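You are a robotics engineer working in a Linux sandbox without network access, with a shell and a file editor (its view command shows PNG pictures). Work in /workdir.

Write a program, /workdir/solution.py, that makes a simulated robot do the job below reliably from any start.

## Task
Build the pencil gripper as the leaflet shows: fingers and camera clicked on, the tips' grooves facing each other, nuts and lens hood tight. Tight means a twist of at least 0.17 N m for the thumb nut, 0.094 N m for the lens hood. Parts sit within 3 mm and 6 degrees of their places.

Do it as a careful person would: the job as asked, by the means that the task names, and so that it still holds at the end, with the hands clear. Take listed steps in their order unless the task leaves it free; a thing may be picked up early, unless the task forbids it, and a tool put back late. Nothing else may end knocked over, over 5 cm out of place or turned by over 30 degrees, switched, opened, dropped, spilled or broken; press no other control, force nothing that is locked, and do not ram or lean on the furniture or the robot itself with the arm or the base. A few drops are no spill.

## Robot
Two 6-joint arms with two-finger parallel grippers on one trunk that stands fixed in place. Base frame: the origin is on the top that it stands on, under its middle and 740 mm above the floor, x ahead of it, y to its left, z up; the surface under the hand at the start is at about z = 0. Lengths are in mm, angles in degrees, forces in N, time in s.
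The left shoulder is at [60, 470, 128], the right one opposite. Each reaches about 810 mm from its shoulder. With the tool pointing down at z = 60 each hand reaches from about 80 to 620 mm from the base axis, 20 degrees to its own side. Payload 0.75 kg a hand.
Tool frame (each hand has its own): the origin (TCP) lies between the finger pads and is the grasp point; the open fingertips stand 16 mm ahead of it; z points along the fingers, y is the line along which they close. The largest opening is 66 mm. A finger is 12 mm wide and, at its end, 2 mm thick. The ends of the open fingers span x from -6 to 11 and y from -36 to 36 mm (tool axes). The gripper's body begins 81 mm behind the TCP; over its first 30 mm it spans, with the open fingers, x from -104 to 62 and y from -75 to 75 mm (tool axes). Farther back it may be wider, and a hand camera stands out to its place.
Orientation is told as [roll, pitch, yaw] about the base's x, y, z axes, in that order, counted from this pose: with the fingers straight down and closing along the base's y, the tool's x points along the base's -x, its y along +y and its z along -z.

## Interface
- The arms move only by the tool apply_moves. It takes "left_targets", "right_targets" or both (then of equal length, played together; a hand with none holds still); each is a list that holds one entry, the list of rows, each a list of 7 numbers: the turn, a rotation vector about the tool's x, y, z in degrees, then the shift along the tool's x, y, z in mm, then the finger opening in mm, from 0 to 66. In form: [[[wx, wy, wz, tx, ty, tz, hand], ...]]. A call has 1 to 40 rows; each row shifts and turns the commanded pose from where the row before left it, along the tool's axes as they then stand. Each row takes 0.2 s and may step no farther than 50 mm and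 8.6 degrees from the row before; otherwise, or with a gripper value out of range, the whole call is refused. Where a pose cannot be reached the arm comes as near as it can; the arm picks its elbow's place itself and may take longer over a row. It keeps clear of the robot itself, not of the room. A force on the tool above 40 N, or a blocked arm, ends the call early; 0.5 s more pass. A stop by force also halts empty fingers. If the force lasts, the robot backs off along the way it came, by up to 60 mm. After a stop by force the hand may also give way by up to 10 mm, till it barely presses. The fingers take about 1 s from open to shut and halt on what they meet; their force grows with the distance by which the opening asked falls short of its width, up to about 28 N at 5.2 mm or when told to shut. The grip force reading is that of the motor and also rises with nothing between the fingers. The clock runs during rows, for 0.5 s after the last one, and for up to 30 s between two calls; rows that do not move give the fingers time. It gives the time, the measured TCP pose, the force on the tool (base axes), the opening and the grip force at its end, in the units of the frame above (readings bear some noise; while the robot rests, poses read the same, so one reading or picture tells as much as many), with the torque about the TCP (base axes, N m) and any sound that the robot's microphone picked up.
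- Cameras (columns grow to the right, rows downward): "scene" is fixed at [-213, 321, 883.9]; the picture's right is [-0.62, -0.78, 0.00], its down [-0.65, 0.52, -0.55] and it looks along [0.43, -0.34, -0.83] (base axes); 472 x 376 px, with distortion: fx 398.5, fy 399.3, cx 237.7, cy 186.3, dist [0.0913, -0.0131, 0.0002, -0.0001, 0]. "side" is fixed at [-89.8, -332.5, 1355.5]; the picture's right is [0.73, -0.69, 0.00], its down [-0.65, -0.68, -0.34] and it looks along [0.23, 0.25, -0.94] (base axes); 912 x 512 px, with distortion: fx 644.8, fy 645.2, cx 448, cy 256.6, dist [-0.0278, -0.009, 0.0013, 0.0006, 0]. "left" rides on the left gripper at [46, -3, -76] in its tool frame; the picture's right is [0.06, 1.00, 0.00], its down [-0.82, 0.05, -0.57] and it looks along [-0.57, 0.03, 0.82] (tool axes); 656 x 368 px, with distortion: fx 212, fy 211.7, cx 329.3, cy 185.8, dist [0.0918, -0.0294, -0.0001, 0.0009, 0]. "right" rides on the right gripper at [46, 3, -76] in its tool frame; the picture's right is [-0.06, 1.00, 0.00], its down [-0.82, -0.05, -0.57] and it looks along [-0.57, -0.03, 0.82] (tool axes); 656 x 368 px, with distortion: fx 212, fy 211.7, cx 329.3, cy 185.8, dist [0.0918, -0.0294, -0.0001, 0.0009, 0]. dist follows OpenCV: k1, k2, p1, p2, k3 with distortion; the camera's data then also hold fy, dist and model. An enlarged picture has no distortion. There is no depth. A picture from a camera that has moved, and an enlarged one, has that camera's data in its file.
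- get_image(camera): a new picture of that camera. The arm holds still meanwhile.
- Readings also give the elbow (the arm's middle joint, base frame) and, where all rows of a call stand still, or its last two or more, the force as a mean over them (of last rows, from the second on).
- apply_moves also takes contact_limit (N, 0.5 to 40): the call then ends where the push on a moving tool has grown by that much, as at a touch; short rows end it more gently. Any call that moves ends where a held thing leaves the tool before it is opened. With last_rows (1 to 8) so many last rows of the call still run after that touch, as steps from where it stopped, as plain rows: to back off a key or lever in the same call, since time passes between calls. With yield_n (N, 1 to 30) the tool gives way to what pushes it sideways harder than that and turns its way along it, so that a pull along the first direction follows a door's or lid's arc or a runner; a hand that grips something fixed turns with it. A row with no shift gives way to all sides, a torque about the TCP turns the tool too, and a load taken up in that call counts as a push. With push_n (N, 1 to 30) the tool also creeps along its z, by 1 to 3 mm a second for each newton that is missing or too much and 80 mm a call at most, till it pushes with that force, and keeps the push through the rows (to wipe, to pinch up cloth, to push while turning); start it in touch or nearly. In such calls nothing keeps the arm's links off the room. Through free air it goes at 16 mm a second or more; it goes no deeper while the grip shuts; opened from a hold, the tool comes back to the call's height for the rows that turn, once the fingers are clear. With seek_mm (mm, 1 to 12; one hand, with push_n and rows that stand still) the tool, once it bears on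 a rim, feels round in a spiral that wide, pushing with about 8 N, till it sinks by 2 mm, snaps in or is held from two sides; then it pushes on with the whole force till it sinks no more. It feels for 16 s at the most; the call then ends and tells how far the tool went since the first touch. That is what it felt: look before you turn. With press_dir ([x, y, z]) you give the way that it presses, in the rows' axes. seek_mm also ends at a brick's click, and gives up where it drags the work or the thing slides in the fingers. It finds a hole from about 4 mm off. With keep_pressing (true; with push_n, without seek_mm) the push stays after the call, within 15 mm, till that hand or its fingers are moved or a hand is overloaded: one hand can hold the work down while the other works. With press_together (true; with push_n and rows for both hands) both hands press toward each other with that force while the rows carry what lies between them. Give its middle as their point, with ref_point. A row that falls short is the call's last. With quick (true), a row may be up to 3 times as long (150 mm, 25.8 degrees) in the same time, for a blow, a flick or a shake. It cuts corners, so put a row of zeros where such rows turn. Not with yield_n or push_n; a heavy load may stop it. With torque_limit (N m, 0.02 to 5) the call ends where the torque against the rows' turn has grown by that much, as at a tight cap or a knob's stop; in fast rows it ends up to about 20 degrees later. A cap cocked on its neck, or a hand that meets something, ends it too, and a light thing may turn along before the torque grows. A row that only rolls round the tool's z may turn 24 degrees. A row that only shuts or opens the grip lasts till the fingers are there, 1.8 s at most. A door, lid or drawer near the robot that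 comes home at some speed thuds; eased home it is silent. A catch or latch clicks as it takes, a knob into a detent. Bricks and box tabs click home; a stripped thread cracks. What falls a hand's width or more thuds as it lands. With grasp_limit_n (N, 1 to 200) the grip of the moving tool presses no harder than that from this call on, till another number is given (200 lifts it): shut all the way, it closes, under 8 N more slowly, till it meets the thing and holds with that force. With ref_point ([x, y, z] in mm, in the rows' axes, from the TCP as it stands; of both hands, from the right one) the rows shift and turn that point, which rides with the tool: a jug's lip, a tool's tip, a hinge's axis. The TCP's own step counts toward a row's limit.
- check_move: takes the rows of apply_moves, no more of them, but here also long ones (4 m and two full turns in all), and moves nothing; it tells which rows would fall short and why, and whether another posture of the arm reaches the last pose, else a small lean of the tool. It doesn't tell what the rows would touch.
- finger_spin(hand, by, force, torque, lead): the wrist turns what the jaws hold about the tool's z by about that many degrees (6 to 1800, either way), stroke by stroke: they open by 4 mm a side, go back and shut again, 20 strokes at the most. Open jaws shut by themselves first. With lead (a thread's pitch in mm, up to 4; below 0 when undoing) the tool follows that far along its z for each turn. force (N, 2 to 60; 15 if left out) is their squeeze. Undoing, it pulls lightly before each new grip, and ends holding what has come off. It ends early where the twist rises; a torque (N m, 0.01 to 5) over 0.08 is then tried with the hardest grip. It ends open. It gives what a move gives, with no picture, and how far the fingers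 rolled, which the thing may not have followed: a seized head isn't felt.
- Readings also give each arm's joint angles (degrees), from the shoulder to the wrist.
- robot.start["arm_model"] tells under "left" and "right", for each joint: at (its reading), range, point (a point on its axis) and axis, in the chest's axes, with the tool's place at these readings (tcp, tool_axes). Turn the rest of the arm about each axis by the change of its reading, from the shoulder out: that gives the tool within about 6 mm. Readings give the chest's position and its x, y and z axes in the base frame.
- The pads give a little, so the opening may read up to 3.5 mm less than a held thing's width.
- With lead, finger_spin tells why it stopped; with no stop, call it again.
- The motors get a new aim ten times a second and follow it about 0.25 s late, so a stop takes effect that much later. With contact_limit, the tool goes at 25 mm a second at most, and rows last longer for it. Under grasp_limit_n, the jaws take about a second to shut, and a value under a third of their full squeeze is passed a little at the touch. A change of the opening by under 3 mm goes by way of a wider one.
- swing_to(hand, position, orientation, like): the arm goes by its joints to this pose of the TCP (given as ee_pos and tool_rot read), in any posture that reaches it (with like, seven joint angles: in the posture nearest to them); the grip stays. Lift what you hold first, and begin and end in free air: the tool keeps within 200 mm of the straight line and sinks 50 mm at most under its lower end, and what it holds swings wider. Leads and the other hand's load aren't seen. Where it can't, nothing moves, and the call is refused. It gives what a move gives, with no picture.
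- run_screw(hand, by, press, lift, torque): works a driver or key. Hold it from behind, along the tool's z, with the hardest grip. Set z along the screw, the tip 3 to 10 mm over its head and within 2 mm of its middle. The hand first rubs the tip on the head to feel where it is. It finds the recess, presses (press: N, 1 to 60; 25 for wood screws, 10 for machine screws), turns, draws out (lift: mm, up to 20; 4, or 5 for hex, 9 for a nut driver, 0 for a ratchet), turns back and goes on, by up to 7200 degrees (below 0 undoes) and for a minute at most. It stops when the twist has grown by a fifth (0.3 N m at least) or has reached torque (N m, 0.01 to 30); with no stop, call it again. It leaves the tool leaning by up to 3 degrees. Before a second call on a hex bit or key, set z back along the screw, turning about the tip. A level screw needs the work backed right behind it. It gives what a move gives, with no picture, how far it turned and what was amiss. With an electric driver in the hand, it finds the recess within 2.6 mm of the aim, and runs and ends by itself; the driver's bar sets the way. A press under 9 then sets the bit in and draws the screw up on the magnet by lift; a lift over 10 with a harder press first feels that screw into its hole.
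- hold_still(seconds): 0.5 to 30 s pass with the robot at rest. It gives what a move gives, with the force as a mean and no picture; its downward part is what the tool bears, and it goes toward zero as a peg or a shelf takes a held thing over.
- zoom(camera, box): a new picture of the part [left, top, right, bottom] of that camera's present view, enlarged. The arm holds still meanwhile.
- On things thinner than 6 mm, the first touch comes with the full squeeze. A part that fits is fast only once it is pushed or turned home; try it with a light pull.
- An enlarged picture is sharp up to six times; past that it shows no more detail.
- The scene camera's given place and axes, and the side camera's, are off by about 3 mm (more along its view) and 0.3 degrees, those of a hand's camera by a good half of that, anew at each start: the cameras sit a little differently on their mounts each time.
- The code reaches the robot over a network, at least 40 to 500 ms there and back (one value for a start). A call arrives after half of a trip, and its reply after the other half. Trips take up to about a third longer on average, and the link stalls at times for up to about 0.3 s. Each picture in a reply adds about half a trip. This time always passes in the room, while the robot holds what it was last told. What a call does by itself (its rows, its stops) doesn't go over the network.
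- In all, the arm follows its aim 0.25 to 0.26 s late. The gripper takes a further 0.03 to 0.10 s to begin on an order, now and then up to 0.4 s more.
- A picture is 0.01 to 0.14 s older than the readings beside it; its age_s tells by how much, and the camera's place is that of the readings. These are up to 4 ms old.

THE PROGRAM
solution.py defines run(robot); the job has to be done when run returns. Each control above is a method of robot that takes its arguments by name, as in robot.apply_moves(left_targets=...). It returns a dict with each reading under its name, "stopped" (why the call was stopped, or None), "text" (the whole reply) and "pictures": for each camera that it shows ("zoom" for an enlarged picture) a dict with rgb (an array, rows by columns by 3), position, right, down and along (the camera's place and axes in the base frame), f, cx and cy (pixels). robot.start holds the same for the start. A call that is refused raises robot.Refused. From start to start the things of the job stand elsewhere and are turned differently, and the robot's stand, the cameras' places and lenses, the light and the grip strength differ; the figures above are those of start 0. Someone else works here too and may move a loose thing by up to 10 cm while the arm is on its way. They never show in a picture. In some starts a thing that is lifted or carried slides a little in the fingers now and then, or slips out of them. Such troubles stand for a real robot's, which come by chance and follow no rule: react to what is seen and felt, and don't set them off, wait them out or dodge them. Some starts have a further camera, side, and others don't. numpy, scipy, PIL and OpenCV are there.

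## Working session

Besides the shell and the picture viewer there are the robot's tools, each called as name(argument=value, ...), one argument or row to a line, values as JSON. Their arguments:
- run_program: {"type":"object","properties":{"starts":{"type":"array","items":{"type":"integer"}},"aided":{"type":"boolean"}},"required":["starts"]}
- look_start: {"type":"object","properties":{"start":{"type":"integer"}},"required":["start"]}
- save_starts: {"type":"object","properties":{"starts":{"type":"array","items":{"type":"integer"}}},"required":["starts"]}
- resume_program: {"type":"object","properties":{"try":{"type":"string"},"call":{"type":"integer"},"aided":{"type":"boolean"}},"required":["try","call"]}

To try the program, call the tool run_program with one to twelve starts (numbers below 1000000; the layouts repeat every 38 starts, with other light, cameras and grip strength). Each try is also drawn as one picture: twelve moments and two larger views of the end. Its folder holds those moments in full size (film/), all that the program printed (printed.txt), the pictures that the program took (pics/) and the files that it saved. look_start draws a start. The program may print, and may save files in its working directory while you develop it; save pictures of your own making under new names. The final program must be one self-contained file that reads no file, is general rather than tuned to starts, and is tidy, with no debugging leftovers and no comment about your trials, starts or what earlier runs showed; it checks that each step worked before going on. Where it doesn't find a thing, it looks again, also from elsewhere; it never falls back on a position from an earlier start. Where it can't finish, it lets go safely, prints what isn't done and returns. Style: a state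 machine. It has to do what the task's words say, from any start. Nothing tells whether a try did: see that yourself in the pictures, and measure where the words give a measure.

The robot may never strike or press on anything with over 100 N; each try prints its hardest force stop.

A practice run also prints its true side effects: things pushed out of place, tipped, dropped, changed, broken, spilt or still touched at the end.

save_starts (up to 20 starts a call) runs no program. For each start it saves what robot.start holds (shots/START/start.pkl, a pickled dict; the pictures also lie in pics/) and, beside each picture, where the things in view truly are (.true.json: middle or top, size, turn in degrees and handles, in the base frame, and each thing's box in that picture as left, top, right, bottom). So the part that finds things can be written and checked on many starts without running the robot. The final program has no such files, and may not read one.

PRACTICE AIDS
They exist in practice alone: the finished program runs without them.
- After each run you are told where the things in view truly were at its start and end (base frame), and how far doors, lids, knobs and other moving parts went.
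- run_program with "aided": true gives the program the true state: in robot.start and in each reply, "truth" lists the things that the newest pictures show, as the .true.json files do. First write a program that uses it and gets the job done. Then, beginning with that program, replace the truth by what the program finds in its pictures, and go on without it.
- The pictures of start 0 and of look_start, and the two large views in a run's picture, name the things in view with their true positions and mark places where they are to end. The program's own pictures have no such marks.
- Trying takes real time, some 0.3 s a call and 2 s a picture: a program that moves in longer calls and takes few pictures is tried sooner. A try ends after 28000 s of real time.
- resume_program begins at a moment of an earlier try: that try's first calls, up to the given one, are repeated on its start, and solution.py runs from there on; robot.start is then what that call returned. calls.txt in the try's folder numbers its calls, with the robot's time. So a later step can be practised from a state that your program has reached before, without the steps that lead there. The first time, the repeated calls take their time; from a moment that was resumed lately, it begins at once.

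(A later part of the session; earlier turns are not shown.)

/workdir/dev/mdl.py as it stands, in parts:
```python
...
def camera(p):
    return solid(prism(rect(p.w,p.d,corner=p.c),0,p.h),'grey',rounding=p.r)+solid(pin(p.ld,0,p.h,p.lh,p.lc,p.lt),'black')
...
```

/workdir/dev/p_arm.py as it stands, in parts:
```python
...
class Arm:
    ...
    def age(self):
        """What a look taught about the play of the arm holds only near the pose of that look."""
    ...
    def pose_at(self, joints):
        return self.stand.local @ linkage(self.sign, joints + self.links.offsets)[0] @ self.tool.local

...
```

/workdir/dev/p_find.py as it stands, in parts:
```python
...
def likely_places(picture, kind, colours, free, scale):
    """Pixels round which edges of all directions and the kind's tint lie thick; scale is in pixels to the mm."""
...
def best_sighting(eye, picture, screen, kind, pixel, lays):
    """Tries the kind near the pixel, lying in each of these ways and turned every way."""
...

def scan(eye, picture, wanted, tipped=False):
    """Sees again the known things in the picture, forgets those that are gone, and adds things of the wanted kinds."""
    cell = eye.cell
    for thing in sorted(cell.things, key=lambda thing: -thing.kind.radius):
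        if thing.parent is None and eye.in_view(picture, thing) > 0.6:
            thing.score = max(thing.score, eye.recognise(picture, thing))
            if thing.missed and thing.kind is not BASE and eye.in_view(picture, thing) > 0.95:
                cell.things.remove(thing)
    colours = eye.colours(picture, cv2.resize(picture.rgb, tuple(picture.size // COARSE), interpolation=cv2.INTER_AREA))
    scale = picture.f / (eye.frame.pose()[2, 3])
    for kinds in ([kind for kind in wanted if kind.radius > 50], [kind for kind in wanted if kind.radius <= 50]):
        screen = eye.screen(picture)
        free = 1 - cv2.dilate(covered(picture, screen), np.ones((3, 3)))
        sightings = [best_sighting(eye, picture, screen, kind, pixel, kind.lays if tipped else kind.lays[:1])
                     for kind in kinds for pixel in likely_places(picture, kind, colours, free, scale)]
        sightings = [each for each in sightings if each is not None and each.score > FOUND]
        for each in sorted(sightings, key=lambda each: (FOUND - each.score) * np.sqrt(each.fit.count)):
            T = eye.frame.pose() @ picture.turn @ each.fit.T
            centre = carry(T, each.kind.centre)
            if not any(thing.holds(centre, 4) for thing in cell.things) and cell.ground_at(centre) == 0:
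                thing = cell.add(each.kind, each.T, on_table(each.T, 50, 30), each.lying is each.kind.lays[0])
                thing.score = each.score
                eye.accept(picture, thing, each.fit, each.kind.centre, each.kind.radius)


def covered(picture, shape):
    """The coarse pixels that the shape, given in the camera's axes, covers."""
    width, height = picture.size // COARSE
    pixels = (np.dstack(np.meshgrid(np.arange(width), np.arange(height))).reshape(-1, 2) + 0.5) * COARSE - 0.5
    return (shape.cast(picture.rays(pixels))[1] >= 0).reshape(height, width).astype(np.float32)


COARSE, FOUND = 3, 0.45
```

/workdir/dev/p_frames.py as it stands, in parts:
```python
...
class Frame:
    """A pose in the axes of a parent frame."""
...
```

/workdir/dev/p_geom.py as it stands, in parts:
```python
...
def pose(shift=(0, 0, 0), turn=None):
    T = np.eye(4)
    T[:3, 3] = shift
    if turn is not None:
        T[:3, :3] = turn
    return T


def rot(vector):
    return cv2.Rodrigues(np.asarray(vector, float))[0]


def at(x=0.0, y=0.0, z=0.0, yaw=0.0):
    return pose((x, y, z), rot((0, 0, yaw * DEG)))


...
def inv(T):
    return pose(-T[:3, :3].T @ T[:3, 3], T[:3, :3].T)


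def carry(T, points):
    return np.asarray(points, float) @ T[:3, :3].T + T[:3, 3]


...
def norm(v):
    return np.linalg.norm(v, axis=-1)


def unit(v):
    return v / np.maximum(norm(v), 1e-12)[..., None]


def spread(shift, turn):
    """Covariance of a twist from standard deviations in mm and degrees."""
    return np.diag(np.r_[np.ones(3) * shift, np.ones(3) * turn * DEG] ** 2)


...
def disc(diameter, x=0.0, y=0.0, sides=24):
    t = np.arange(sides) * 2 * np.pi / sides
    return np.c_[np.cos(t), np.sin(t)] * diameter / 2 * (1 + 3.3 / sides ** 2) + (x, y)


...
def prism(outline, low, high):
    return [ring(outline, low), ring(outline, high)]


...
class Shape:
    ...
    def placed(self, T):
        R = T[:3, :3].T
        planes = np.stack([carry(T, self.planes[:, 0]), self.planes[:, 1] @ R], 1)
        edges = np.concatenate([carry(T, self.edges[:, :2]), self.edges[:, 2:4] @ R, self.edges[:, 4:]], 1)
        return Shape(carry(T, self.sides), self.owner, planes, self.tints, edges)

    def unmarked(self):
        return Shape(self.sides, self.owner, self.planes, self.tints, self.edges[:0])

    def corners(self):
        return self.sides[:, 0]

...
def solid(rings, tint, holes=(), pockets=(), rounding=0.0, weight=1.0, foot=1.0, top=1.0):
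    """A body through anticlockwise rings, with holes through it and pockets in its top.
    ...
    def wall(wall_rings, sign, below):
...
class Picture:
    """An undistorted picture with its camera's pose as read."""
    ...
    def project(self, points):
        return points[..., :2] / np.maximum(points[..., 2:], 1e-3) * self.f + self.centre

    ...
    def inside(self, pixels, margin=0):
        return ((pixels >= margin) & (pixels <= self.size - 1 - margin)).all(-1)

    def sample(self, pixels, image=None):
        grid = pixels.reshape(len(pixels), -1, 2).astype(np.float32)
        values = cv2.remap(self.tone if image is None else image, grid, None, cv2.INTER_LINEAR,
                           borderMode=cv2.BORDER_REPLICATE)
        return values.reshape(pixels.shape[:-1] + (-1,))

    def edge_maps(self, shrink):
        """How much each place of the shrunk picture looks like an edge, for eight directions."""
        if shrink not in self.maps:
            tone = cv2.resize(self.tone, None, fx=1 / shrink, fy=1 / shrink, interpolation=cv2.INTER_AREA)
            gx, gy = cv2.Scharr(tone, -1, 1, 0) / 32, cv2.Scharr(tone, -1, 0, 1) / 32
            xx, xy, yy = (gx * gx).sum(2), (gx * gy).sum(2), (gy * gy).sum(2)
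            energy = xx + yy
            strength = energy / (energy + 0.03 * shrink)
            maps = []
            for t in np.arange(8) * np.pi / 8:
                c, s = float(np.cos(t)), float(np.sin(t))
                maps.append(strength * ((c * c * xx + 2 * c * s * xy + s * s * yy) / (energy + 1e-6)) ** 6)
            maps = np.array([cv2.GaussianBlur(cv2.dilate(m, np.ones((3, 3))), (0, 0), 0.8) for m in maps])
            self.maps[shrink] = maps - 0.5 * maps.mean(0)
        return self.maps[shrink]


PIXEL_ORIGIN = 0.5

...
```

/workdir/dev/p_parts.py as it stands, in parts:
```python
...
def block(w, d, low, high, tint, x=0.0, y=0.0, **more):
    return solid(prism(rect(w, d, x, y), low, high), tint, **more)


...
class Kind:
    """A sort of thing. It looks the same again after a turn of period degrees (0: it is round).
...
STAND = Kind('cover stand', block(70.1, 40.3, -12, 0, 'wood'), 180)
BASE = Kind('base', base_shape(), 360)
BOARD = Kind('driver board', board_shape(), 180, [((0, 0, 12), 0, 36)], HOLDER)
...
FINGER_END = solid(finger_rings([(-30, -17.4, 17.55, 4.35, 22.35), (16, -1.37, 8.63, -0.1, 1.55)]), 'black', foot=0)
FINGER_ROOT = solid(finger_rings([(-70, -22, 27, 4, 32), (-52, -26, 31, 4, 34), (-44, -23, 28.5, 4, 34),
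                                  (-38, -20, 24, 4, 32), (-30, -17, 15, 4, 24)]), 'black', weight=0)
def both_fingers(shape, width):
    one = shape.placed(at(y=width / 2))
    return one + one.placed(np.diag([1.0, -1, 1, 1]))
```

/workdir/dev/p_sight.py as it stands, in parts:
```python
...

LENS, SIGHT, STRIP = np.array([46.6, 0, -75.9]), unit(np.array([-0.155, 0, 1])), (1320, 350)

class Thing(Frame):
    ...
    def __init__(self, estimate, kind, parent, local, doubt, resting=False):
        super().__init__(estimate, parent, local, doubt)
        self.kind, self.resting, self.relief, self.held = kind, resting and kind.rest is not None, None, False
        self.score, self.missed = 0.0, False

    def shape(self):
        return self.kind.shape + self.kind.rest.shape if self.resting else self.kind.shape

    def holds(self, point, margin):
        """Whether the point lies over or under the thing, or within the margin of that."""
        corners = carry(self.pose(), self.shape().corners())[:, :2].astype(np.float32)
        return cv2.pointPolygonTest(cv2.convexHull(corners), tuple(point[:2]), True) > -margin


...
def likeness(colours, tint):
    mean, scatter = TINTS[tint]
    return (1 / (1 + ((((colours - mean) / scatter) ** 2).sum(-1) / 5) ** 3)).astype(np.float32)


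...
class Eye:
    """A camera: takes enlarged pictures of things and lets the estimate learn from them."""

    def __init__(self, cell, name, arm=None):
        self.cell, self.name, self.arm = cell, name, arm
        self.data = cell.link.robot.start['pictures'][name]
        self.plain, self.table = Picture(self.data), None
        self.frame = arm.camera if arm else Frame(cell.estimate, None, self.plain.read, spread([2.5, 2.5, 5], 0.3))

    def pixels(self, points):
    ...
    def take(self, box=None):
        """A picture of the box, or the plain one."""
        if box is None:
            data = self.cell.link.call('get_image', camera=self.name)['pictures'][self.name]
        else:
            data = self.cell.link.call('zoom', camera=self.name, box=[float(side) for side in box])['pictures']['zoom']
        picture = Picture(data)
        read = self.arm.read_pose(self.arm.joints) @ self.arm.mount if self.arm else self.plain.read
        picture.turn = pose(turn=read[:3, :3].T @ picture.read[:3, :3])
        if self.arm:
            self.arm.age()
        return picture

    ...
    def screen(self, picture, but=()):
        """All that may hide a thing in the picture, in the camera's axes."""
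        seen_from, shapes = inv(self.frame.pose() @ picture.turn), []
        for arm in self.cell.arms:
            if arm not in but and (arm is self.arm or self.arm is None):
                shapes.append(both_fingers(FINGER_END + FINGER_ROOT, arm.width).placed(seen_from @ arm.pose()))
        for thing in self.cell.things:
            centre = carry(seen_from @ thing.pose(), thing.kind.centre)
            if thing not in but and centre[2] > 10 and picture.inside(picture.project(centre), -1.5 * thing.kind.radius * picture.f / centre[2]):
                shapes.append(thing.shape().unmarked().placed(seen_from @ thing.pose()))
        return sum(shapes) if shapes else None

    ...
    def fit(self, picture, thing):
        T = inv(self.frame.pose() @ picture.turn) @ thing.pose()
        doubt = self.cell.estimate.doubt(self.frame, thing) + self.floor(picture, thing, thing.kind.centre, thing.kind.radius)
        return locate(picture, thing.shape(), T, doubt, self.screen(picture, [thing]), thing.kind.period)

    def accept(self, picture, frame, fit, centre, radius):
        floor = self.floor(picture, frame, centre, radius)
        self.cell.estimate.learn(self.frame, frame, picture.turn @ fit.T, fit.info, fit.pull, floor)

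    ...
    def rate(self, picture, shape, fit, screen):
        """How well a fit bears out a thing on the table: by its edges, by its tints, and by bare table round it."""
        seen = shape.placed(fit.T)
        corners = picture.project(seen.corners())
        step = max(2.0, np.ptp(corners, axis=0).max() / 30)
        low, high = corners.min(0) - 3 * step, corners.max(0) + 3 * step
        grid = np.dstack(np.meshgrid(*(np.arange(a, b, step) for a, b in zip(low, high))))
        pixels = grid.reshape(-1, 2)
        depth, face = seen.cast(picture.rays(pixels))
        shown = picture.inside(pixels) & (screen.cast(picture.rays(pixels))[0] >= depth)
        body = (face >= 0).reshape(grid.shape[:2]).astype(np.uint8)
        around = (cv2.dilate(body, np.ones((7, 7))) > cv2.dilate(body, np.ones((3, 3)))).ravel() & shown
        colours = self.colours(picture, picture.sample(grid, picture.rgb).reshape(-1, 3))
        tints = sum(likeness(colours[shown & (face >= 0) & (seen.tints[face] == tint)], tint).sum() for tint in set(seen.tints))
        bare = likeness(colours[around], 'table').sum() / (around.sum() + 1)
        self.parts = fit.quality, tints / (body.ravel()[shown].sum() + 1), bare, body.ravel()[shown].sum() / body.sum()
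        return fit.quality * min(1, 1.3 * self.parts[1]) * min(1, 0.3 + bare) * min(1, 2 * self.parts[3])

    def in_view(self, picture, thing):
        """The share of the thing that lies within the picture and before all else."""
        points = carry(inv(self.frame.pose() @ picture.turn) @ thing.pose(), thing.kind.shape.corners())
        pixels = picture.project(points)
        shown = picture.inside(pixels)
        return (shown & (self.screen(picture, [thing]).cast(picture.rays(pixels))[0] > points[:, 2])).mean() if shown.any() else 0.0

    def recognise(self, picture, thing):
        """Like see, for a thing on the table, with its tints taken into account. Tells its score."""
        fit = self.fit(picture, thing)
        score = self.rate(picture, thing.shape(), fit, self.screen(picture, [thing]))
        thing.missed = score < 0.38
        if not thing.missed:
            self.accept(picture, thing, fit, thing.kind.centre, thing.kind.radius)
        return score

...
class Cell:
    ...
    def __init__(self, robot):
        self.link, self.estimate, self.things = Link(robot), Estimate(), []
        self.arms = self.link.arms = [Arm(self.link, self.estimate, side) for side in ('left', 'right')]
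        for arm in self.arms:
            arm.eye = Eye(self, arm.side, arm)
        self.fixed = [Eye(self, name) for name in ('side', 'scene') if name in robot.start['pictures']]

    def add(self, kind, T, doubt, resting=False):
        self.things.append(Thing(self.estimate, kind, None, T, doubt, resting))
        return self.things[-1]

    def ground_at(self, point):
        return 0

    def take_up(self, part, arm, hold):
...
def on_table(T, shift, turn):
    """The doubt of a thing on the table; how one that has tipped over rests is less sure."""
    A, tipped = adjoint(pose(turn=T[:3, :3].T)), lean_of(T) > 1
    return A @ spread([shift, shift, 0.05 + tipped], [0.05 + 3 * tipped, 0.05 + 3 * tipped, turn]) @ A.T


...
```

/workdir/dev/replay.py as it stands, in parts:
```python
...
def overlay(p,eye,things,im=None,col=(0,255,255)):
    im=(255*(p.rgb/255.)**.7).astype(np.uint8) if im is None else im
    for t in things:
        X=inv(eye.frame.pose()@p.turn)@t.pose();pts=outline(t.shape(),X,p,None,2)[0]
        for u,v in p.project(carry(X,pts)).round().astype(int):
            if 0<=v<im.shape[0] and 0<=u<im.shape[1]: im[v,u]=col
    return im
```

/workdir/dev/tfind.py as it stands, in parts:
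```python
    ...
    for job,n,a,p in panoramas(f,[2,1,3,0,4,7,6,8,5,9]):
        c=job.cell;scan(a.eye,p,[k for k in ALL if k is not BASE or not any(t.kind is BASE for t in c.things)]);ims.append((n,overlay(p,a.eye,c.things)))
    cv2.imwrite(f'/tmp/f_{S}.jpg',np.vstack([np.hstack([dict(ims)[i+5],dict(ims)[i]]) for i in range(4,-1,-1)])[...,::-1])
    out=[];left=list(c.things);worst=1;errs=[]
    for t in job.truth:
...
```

View /tmp/v.png

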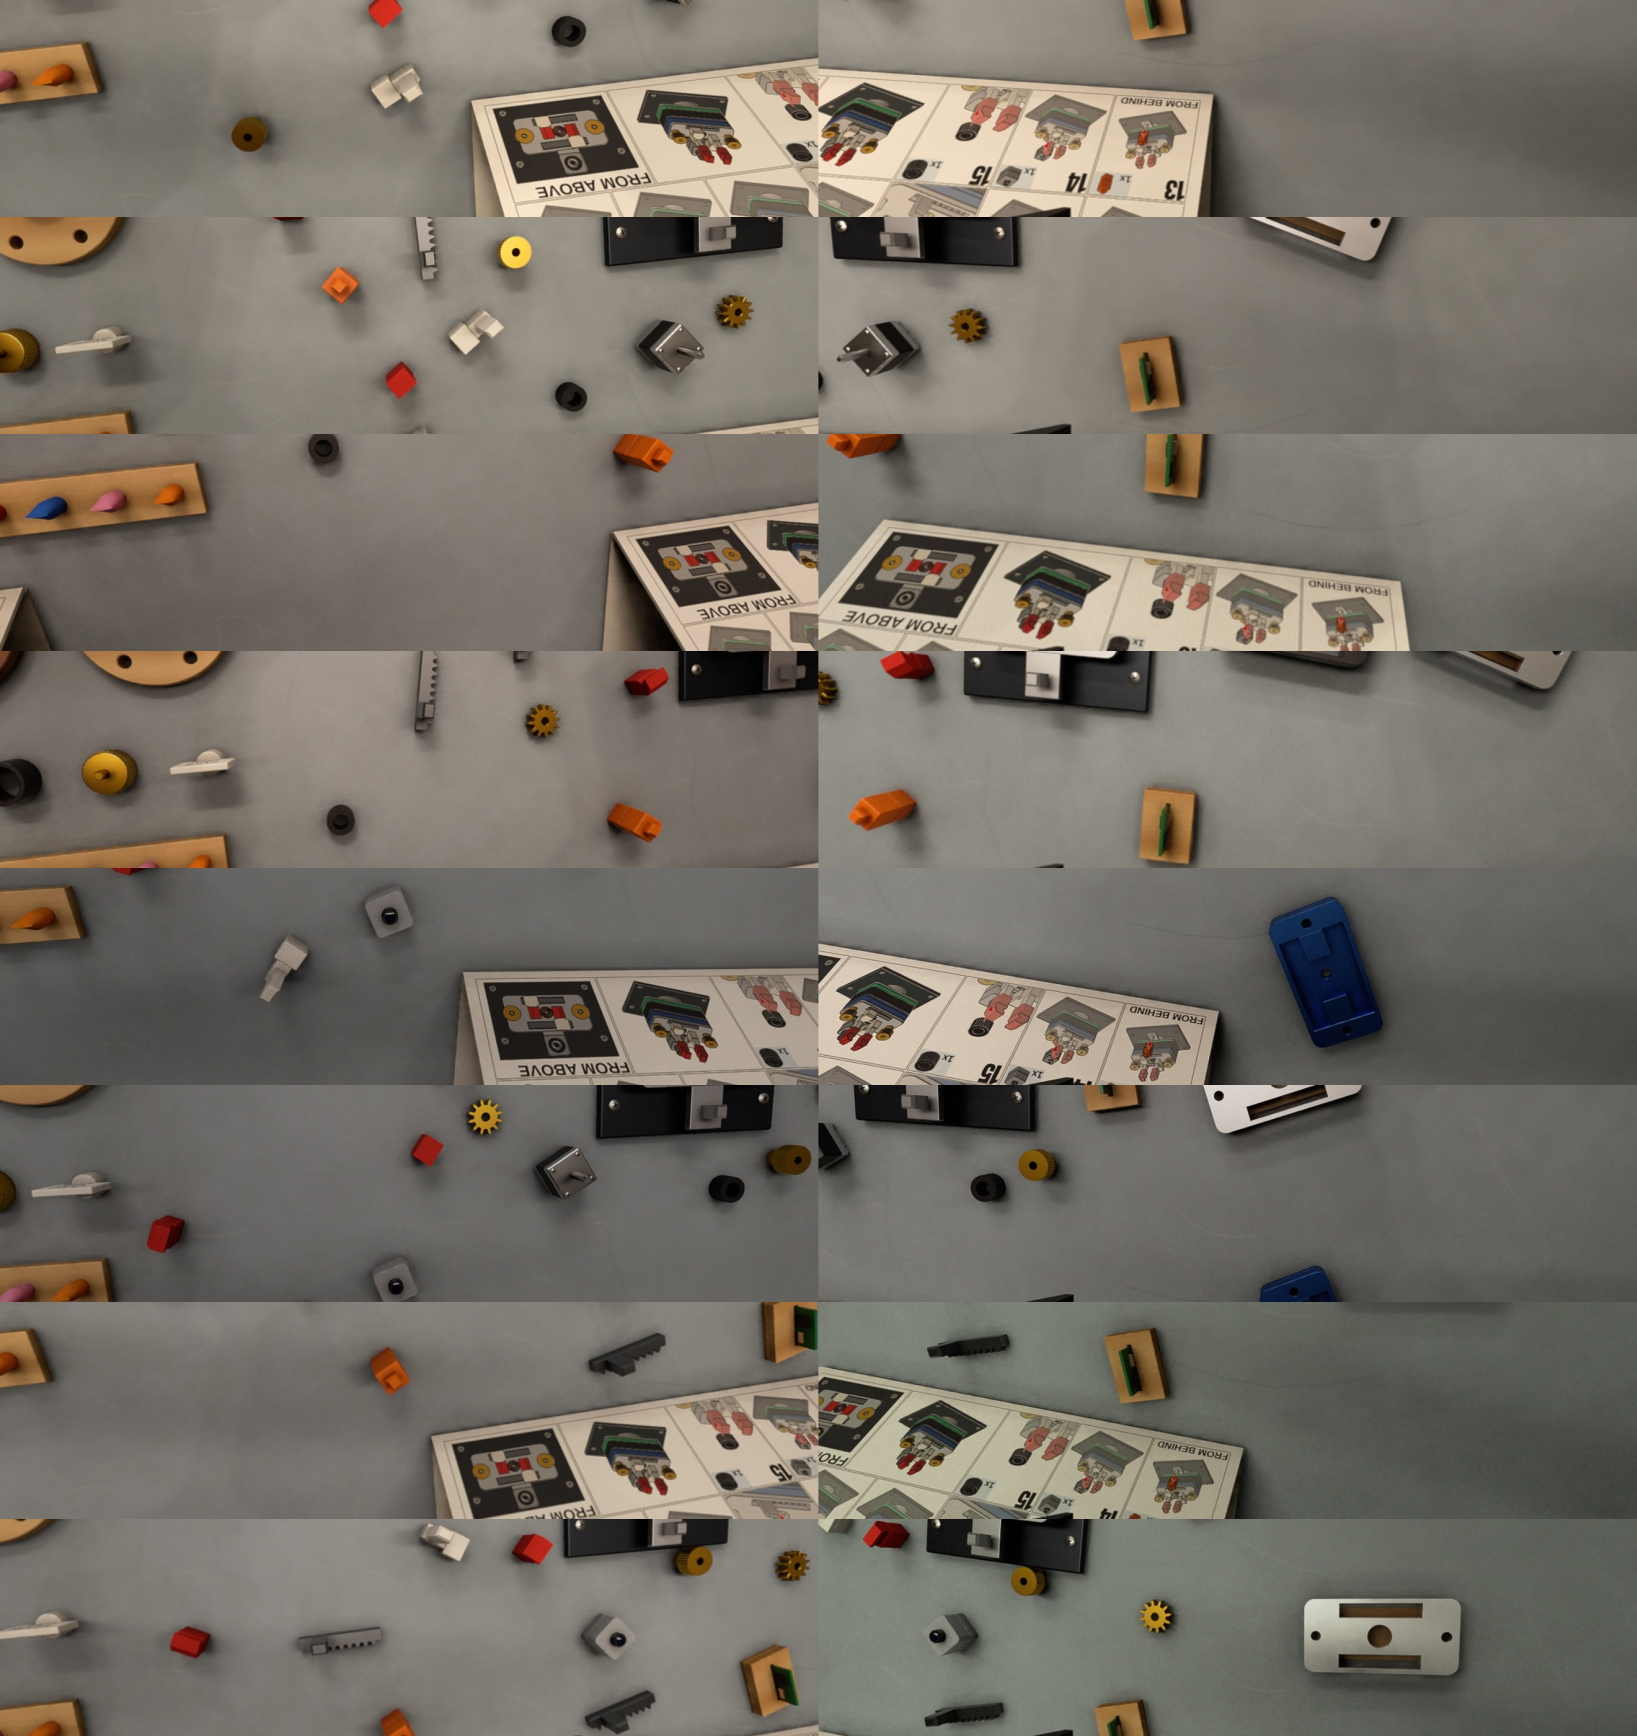

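```bash
cd /workdir/dev; python - <<'E'
import cv2,numpy as np
rows=[]
for s in (1,4,7):
    for x in (60,180):
        rows.append(np.hstack([cv2.imread(f'../runs/022_start{s}/pan_{a}_{x}.jpg') for a in ('right','left')]))
im=np.vstack(rows);im=cv2.resize(im,None,fx=.62,fy=.62,interpolation=cv2.INTER_AREA)
cv2.imwrite('/tmp/v.png',(255*(im/255.)**.7).astype(np.uint8))
E
grep view ../runs/022_start1/trace.txt
```

```text
[8] view left 540 2.2404392963173363 [466.35 260.38 289.06] [ 0.21 -0.1  -0.97]
[12] view left 420 0.6668011651888537 [408.4  261.32 297.97] [ 0.   -0.1  -0.99]
[16] view left 300 0.041131712601217056 [319.78 230.   299.19] [-0.1   0.   -0.99]
[20] view left 180 0.046531709768391744 [199.78 230.   299.19] [-0.1   0.   -0.99]
[24] view left 60 0.37928110551214905 [ 79.78 198.73 297.55] [-0.1   0.1  -0.99]
[29] view right 540 2.2404392963173363 [ 466.35 -260.38  289.06] [ 0.21  0.1  -0.97]
[33] view right 420 0.6668011651888537 [ 408.4  -261.32  297.97] [ 0.    0.1  -0.99]
[37] view right 300 0.041131712601217056 [ 319.78 -230.    299.19] [-0.1   0.   -0.99]
[41] view right 180 0.046531709768391744 [ 199.78 -230.    299.19] [-0.1   0.   -0.99]
[45] view right 60 0.37928110551214905 [  79.78 -198.73  297.55] [-0.1  -0.1  -0.99]
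```

View /tmp/v.png

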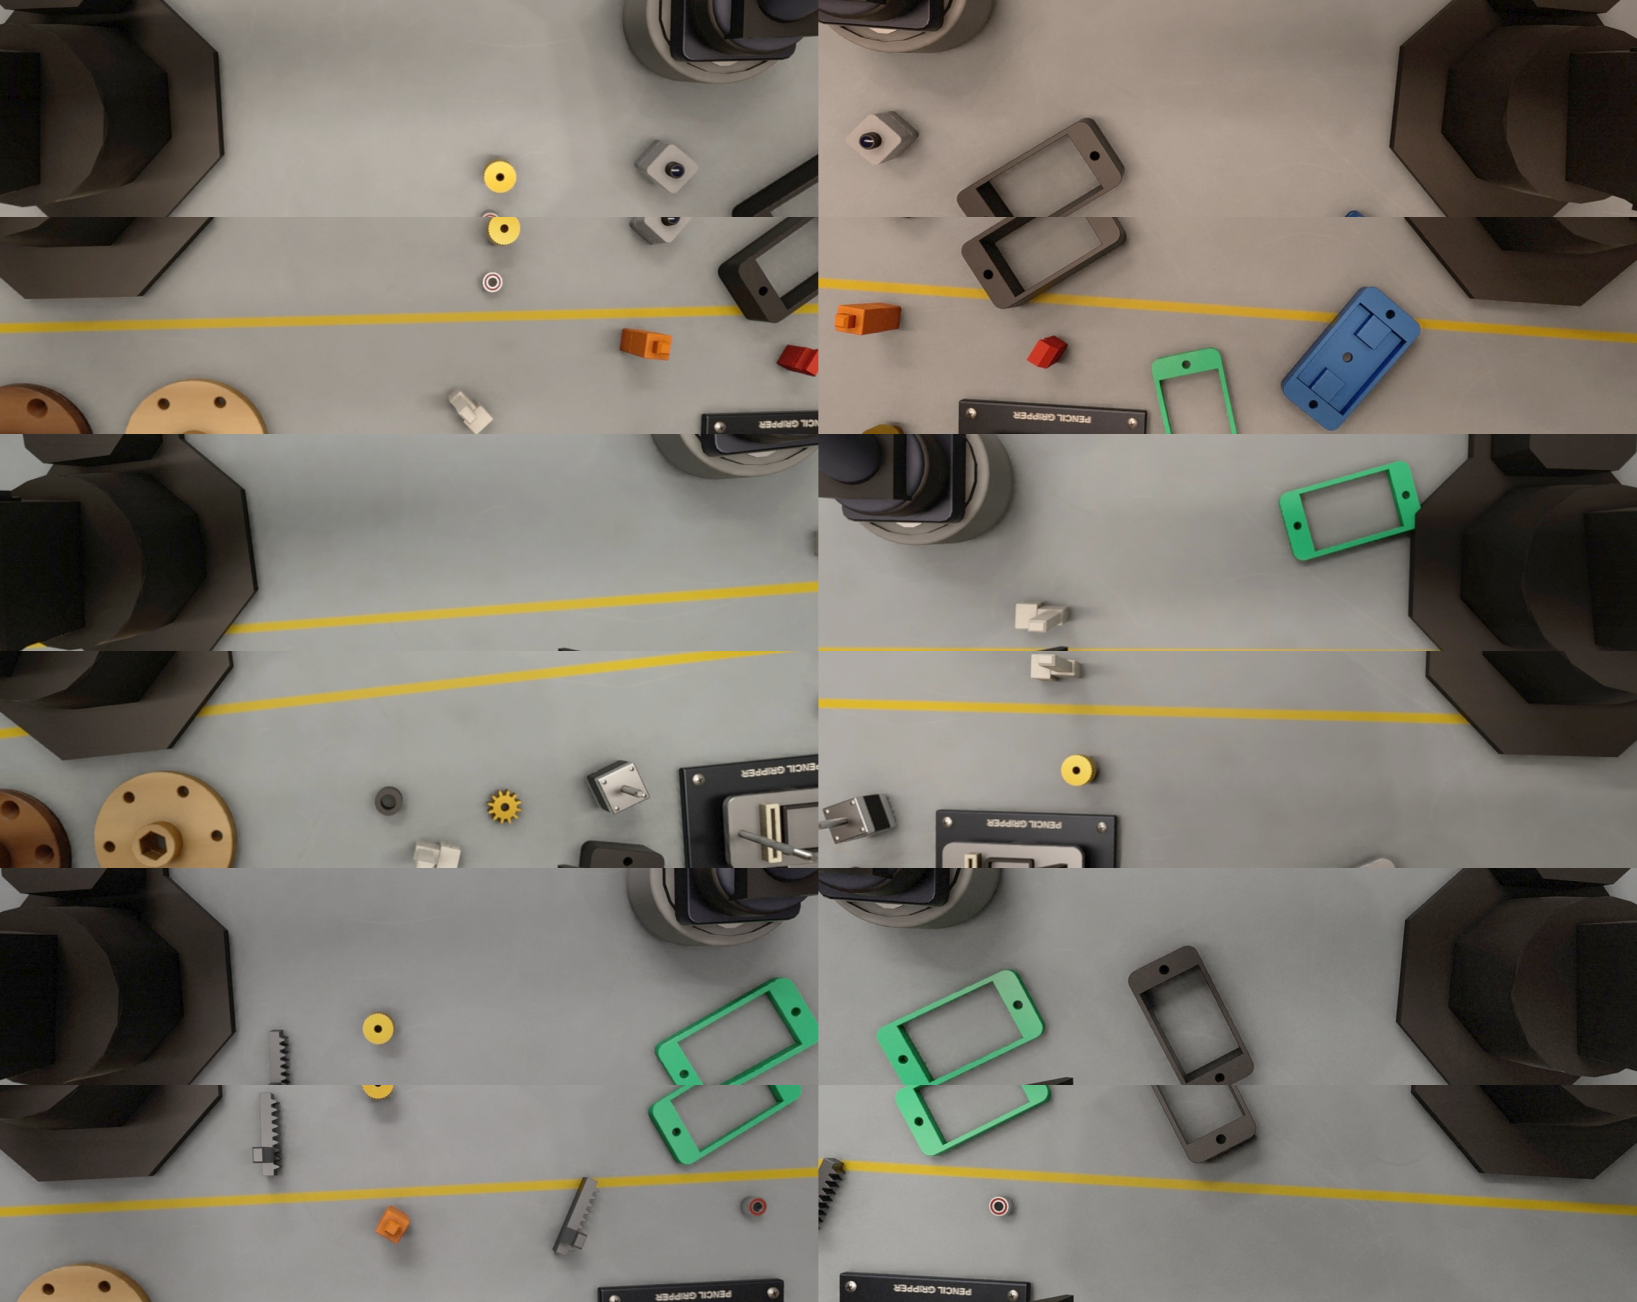

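```bash
cd /workdir/dev; python - <<'E'
import re
s=open('p_find.py').read()
a=s.index('def scan(');b=s.index('def covered(')
s=s[:a]+'''def scan(eye, picture, wanted, tipped=False):
    """Sees again the known things in the picture, forgets those that are gone, and adds things of the wanted kinds.
    A thing of a poor score gives way to a better reading of the same place."""
    cell = eye.cell
    for thing in sorted(cell.lying(), key=lambda thing: -thing.kind.radius):
        shown = eye.in_view(picture, thing)
        if shown > 0.6:
            score = eye.recognise(picture, thing)
            if score < GONE and shown > 0.95 and thing.kind is not BASE:
                cell.things.remove(thing)
    colours = eye.colours(picture, picture.coarse())
    scale = picture.f / eye.frame.pose()[2, 3]
    for kinds in ([kind for kind in wanted if kind.radius > 50], [kind for kind in wanted if kind.radius <= 50]):
        doubtful = [thing for thing in cell.lying() if thing.score < SURE and thing.kind.radius <= 50]
        screen = eye.screen(picture, doubtful)
        free = 1 - cv2.dilate(covered(picture, screen), np.ones((3, 3)))
        sightings = [best_sighting(eye, picture, screen, kind, pixel, kind.lays if tipped else kind.lays[:1])
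                     for kind in kinds for pixel in likely_places(picture, kind, colours, free, scale)]
        sightings = [each for each in sightings if each is not None and each.score > FOUND]
        for each in sorted(sightings, key=lambda each: (FOUND - each.score) * np.sqrt(each.fit.count)):
            centre = carry(eye.frame.pose() @ picture.turn @ each.fit.T, each.kind.centre)
            rivals = [thing for thing in cell.things if thing.holds(centre, 4)]
            if all(thing in doubtful and thing.score < each.score - 0.03 for thing in rivals):
                cell.things = [thing for thing in cell.things if thing not in rivals]
                thing = cell.add(each.kind, each.T, on_table(each.T, 50, 30), each.lying is each.kind.lays[0])
                thing.score = each.score
                eye.accept(picture, thing, each.fit, each.kind.centre, each.kind.radius)


def round_kernel(size):
    return cv2.getStructuringElement(cv2.MORPH_ELLIPSE, (size, size))


class Ground:
    """Where the table has been seen bare, and where something stands that is none of the known things."""
    CORNER, SIZE, STEP = np.array([-200, -900]), np.array([1100, 1800]), 4

    def __init__(self):
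        self.seen, self.bare = np.zeros((2, *self.SIZE // self.STEP), bool)
        self.height = self.wall = np.zeros(self.seen.shape, np.float32)

    def mark(self, eye, picture, camera):
        tone = picture.tone
        edges = norm(np.dstack([cv2.Scharr(tone, -1, 1, 0), cv2.Scharr(tone, -1, 0, 1)])) / 32 > 0.4
        busy = cv2.resize(edges.astype(np.float32), tuple(picture.size // COARSE), interpolation=cv2.INTER_AREA) > 0.3
        busy |= likeness(eye.colours(picture, picture.coarse()), 'table') < 0.2
        known = sum(thing.shape().unmarked().placed(inv(camera) @ thing.pose()) for thing in eye.cell.things)
        busy = (busy & (cv2.dilate(covered(picture, known), round_kernel(11)) == 0)).astype(np.uint8)
        busy = cv2.morphologyEx(cv2.morphologyEx(busy, cv2.MORPH_CLOSE, round_kernel(17)), cv2.MORPH_OPEN, round_kernel(13))
        cells = (np.indices(self.seen.shape).transpose(1, 2, 0) + 0.5) * self.STEP + self.CORNER
        pixels = picture.project(carry(inv(camera), np.pad(cells, ((0, 0), (0, 0), (0, 1)))))
        seen = picture.inside(pixels, 12)
        self.seen |= seen
        self.bare |= seen & (picture.sample(pixels / COARSE, cv2.dilate(busy, round_kernel(3)))[..., 0] == 0)
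        self.rebuild()

    def rebuild(self):
        """Unknown things are taken to be as high as a tall part. Behind the last bare place, a card may lean."""
        rows = np.arange(len(self.bare), dtype=np.float32)[:, None]
        last = np.where(self.seen.any(0), (self.bare * rows).max(0, keepdims=True), len(rows)).astype(np.float32)
        last = cv2.morphologyEx(last, cv2.MORPH_OPEN, np.ones((1, 21)))
        self.wall = np.clip((rows - np.maximum(last, (420 - self.CORNER[0]) / self.STEP)) * self.STEP * 1.85, 0, 268)
        self.height = np.maximum(self.wall, 60 * (self.seen & ~self.bare & (self.wall == 0)))

    def walled(self, point):
        return self.wall[tuple(np.clip((point[:2] - self.CORNER) // self.STEP, 0, np.array(self.wall.shape) - 1).astype(int))] > 25


'''+s[b:]
s=s.replace("COARSE, FOUND = 3, 0.45","FOUND, SURE = 0.45, 0.7")
open('p_find.py','w').write(s)
s=open('p_geom.py').read()
s=s.replace('''    def edge_maps(self, shrink):''','''    def coarse(self):
        return cv2.resize(self.rgb, tuple(self.size // COARSE), interpolation=cv2.INTER_AREA)

    def edge_maps(self, shrink):''').replace("PIXEL_ORIGIN = 0.5","PIXEL_ORIGIN, COARSE = 0.5, 3")
open('p_geom.py','w').write(s)
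s=open('p_sight.py').read()
s=s.replace("LENS, SIGHT, STRIP = np.array([46.6, 0, -75.9]), unit(np.array([-0.155, 0, 1])), (1320, 350)","LENS, SIGHT, STRIP = np.array([46.6, 0, -75.9]), unit(np.array([-0.155, 0, 1])), (1320, 351)\nGONE = 0.38")
s=s.replace("self.score, self.missed = 0.0, False","self.score = 0.0")
s=s.replace('''        self.parts = fit.quality, tints / (body.ravel()[shown].sum() + 1), bare, body.ravel()[shown].sum() / body.sum()
        return fit.quality * min(1, 1.3 * self.parts[1]) * min(1, 0.3 + bare) * min(1, 2 * self.parts[3])
''','''        visible, needed = body.ravel()[shown].sum(), np.clip(50 / np.ptp(shape.corners(), axis=0).max(), 0.5, 0.9)
        self.parts = fit.quality, tints / (visible + 1), bare, visible / body.sum()
        return fit.quality * min(1, 1.3 * tints / (visible + 1)) * min(1, 0.3 + bare) * min(1, visible / body.sum() / needed) ** 2
''')
s=s.replace('''        thing.missed = score < 0.38
        if not thing.missed:
            self.accept''','''        if score > GONE:
            thing.score = max(thing.score, score)
            self.accept''')
s=s.replace('''    def ground_at(self, point):
        return 0
''','''    def lying(self):
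        """The base and the parts that lie on the table."""
        return [thing for thing in self.things if thing.parent is None and (thing.kind.grips or thing.kind is BASE)]
''')
s=s.replace('''        self.fixed = [Eye(self, name) for name in ('side', 'scene') if name in robot.start['pictures']]
''','''            self.add(PEDESTAL, at(*arm.shoulder[:2, 3]), spread(0, 0))
        self.add(POLE, at(), spread(0, 0))
''')
s=s.replace('''    def __init__(self, cell, name, arm=None):
        self.cell, self.name, self.arm = cell, name, arm
        self.data = cell.link.robot.start['pictures'][name]
        self.plain, self.table = Picture(self.data), None
        self.frame = arm.camera if arm else Frame(cell.estimate, None, self.plain.read, spread([2.5, 2.5, 5], 0.3))
''','''    def __init__(self, cell, arm):
        self.cell, self.name, self.arm, self.frame = cell, arm.side, arm, arm.camera
        self.data = cell.link.robot.start['pictures'][arm.side]
        self.plain, self.table = Picture(self.data), None
''').replace("arm.eye = Eye(self, arm.side, arm)","arm.eye = Eye(self, arm)").replace('"""A camera: takes','"""A hand\'s camera: takes')
s=s.replace(" @ self.arm.mount if self.arm else self.plain.read"," @ self.arm.mount").replace('''        if self.arm:
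            self.arm.age()''','''        self.arm.age()''')
s=s.replace('''        seen_from, shapes = inv(self.frame.pose() @ picture.turn), []
        for arm in self.cell.arms:
            if arm not in but and (arm is self.arm or self.arm is None):
                shapes.append(both_fingers(FINGER_END + FINGER_ROOT, arm.width).placed(seen_from @ arm.pose()))
''','''        seen_from = inv(self.frame.pose() @ picture.turn)
        shapes = [both_fingers(FINGER_END + FINGER_ROOT, self.arm.width).placed(seen_from @ self.arm.pose())]
''').replace("return sum(shapes) if shapes else None","return sum(shapes)")
open('p_sight.py','w').write(s)
s=open('p_parts.py').read()
s=s.replace('''BASE = Kind('base',''','''PEDESTAL = Kind('pedestal', solid(prism(disc(222, sides=8) @ rot((0, 0, np.pi / 8))[:2, :2], 0, 12), 'black')
                + solid(prism(disc(150, sides=12), 12, 170), 'black'), 360)
POLE = Kind('pole', solid(prism(disc(116, sides=12), 0, 45), 'grey') + block(76, 76, 45, 85, 'black')
            + sum(block(56, 56, z, z + 100, 'black') for z in range(85, 585, 100)), 360)
BASE = Kind('base',''')
open('p_parts.py','w').write(s)
s=open('tfind.py').read()
s=s.replace("ims=[]","ims=[];views=[]").replace("ims.append((n,overlay(p,a.eye,c.things)))","ims.append((n,overlay(p,a.eye,c.things)));views.append((a,a.joints,p))")
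s=s.replace("    out=[];left=list(c.things)","""    G=Ground();t1=time.process_time()
    for a,q,p in views: G.mark(a.eye,p,a.pose_at(q)@a.camera.local@p.turn)
    c.things=[t for t in c.things if not G.walled(t.pose()[:3,3])]
    im=np.dstack([np.minimum(G.height*3,255),G.bare*90,G.seen*90]).astype(np.uint8);im=cv2.resize(im,None,fx=2,fy=2,interpolation=0)
    for t in c.things: cv2.polylines(im,[((cv2.convexHull(carry(t.pose(),t.shape().corners())[:,:2].astype(np.float32))[:,0]-G.CORNER)/2)[:,::-1].astype(np.int32)],True,(255,255,255))
    cv2.imwrite(f'/tmp/g_{S}.png',im[::-1,::-1][70:480,140:-140,::-1])
    out=[];left=c.lying()""")
open('tfind.py','w').write(s)
E
export OMP_NUM_THREADS=1 OPENBLAS_NUM_THREADS=1; (python tfind.py 1 2 3 4 5 > /tmp/a.txt 2>&1 &  python tfind.py 6 7 8 9 10 > /tmp/b.txt 2>&1; wait); cat /tmp/a.txt /tmp/b.txt
```

```text
1 65s worst 0.59 err 5.6 base 0.80 [322. 102.] -89.6; finger 0.76; camera 0.85; hood 0.95; EXTRA camera [589. 318.] 0.51 [0.54 0.74 0.71 1.  ]; EXTRA gripper finger [656. -35.] 0.45 [0.45 0.79 0.73 1.  ]; EXTRA toothed jaw [617. 121.] 0.45 [0.5  0.79 0.6  0.94]
2 56s worst 0.65 err 7.8 base 0.86 [316.   2.] -90.0; finger 0.76; camera 0.79; hood 0.92; EXTRA toothed jaw [637.  33.] 0.51 [0.51 0.81 0.72 1.  ]; EXTRA toothed jaw [657.  -5.] 0.49 [0.5  0.88 0.69 1.  ]; EXTRA motor [555. 213.] 0.47 [0.47 0.8  0.74 1.  ]; EXTRA toothed jaw [ 623. -103.] 0.51 [0.52 0.82 0.68 1.  ]; EXTRA ball bearing [ 596. -106.] 0.49 [0.61 0.68 0.61 1.  ]
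3 64s worst 0.65 err 8.9 base 0.83 [322. -45.] -89.5; finger 0.75; camera 0.83; hood 0.89
4 61s worst 0.62 err 9.8 base 0.75 [270.  48.] -90.3; finger 0.82; camera 0.77; hood 0.91; EXTRA motor [549. 214.] 0.52 [0.52 0.81 0.7  1.  ]; EXTRA camera [ 651. -127.] 0.50 [0.5  0.8  0.77 1.  ]
5 61s worst 0.47 err 8.7 base 0.76 [318. 105.] -89.3; finger 0.74; camera 0.78; hood 0.89; EXTRA toothed jaw [649. 107.] 0.52 [0.55 0.83 0.64 1.  ]; EXTRA ball bearing [653. 149.] 0.48 [0.49 0.74 0.73 1.  ]
6 59s worst 0.69 err 8.0 base 0.82 [273. -48.] -90.6; finger 0.79; camera 0.92; hood 0.85; EXTRA camera [661. -89.] 0.46 [0.53 0.72 0.63 1.  ]; EXTRA motor [ 507. -264.] 0.54 [0.6  0.7  0.69 1.  ]; EXTRA toothed jaw [620.  27.] 0.48 [0.48 0.94 0.83 1.  ]
7 59s worst 0.58 err 21.3 MISSED toothed jaw [134.0, -331.0, 17.0]; base 0.85 [314.   9.] -88.7; finger 0.71; camera 0.79; hood 0.94; EXTRA ball bearing [650. -28.] 0.54 [0.64 0.65 0.72 1.  ]; EXTRA motor [577. 222.] 0.48 [0.52 0.79 0.63 1.  ]; EXTRA gripper finger [596. 117.] 0.45 [0.53 0.73 0.61 1.  ]
8 58s worst 0.58 err 6.7 MISSED toothed jaw [519.0, -355.0, 17.0]; base 0.88 [321.   0.] -90.5; finger 0.78; camera 0.83; hood 0.93
9 59s worst 0.51 err 16.4 base 0.81 [329.   4.] -90.5; finger 0.72; camera 0.76; hood 0.92; EXTRA ball bearing [ 663. -103.] 0.47 [0.58 0.67 0.63 1.  ]; EXTRA ball bearing [690. -43.] 0.46 [0.53 0.75 0.6  0.98]
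10 59s worst 0.66 err 9.0 base 0.88 [317. -53.] -90.7; finger 0.78; camera 0.85; hood 0.95
```

```bash
cd /workdir/dev; python - <<'E'
import cv2,numpy as np
ims=[cv2.imread(f'/tmp/g_{s}.png') for s in range(1,10)]
cv2.imwrite('/tmp/v.png',np.vstack([np.hstack(ims[i:i+3]) for i in (0,3,6)]))
E
```

```text
(no output)
```

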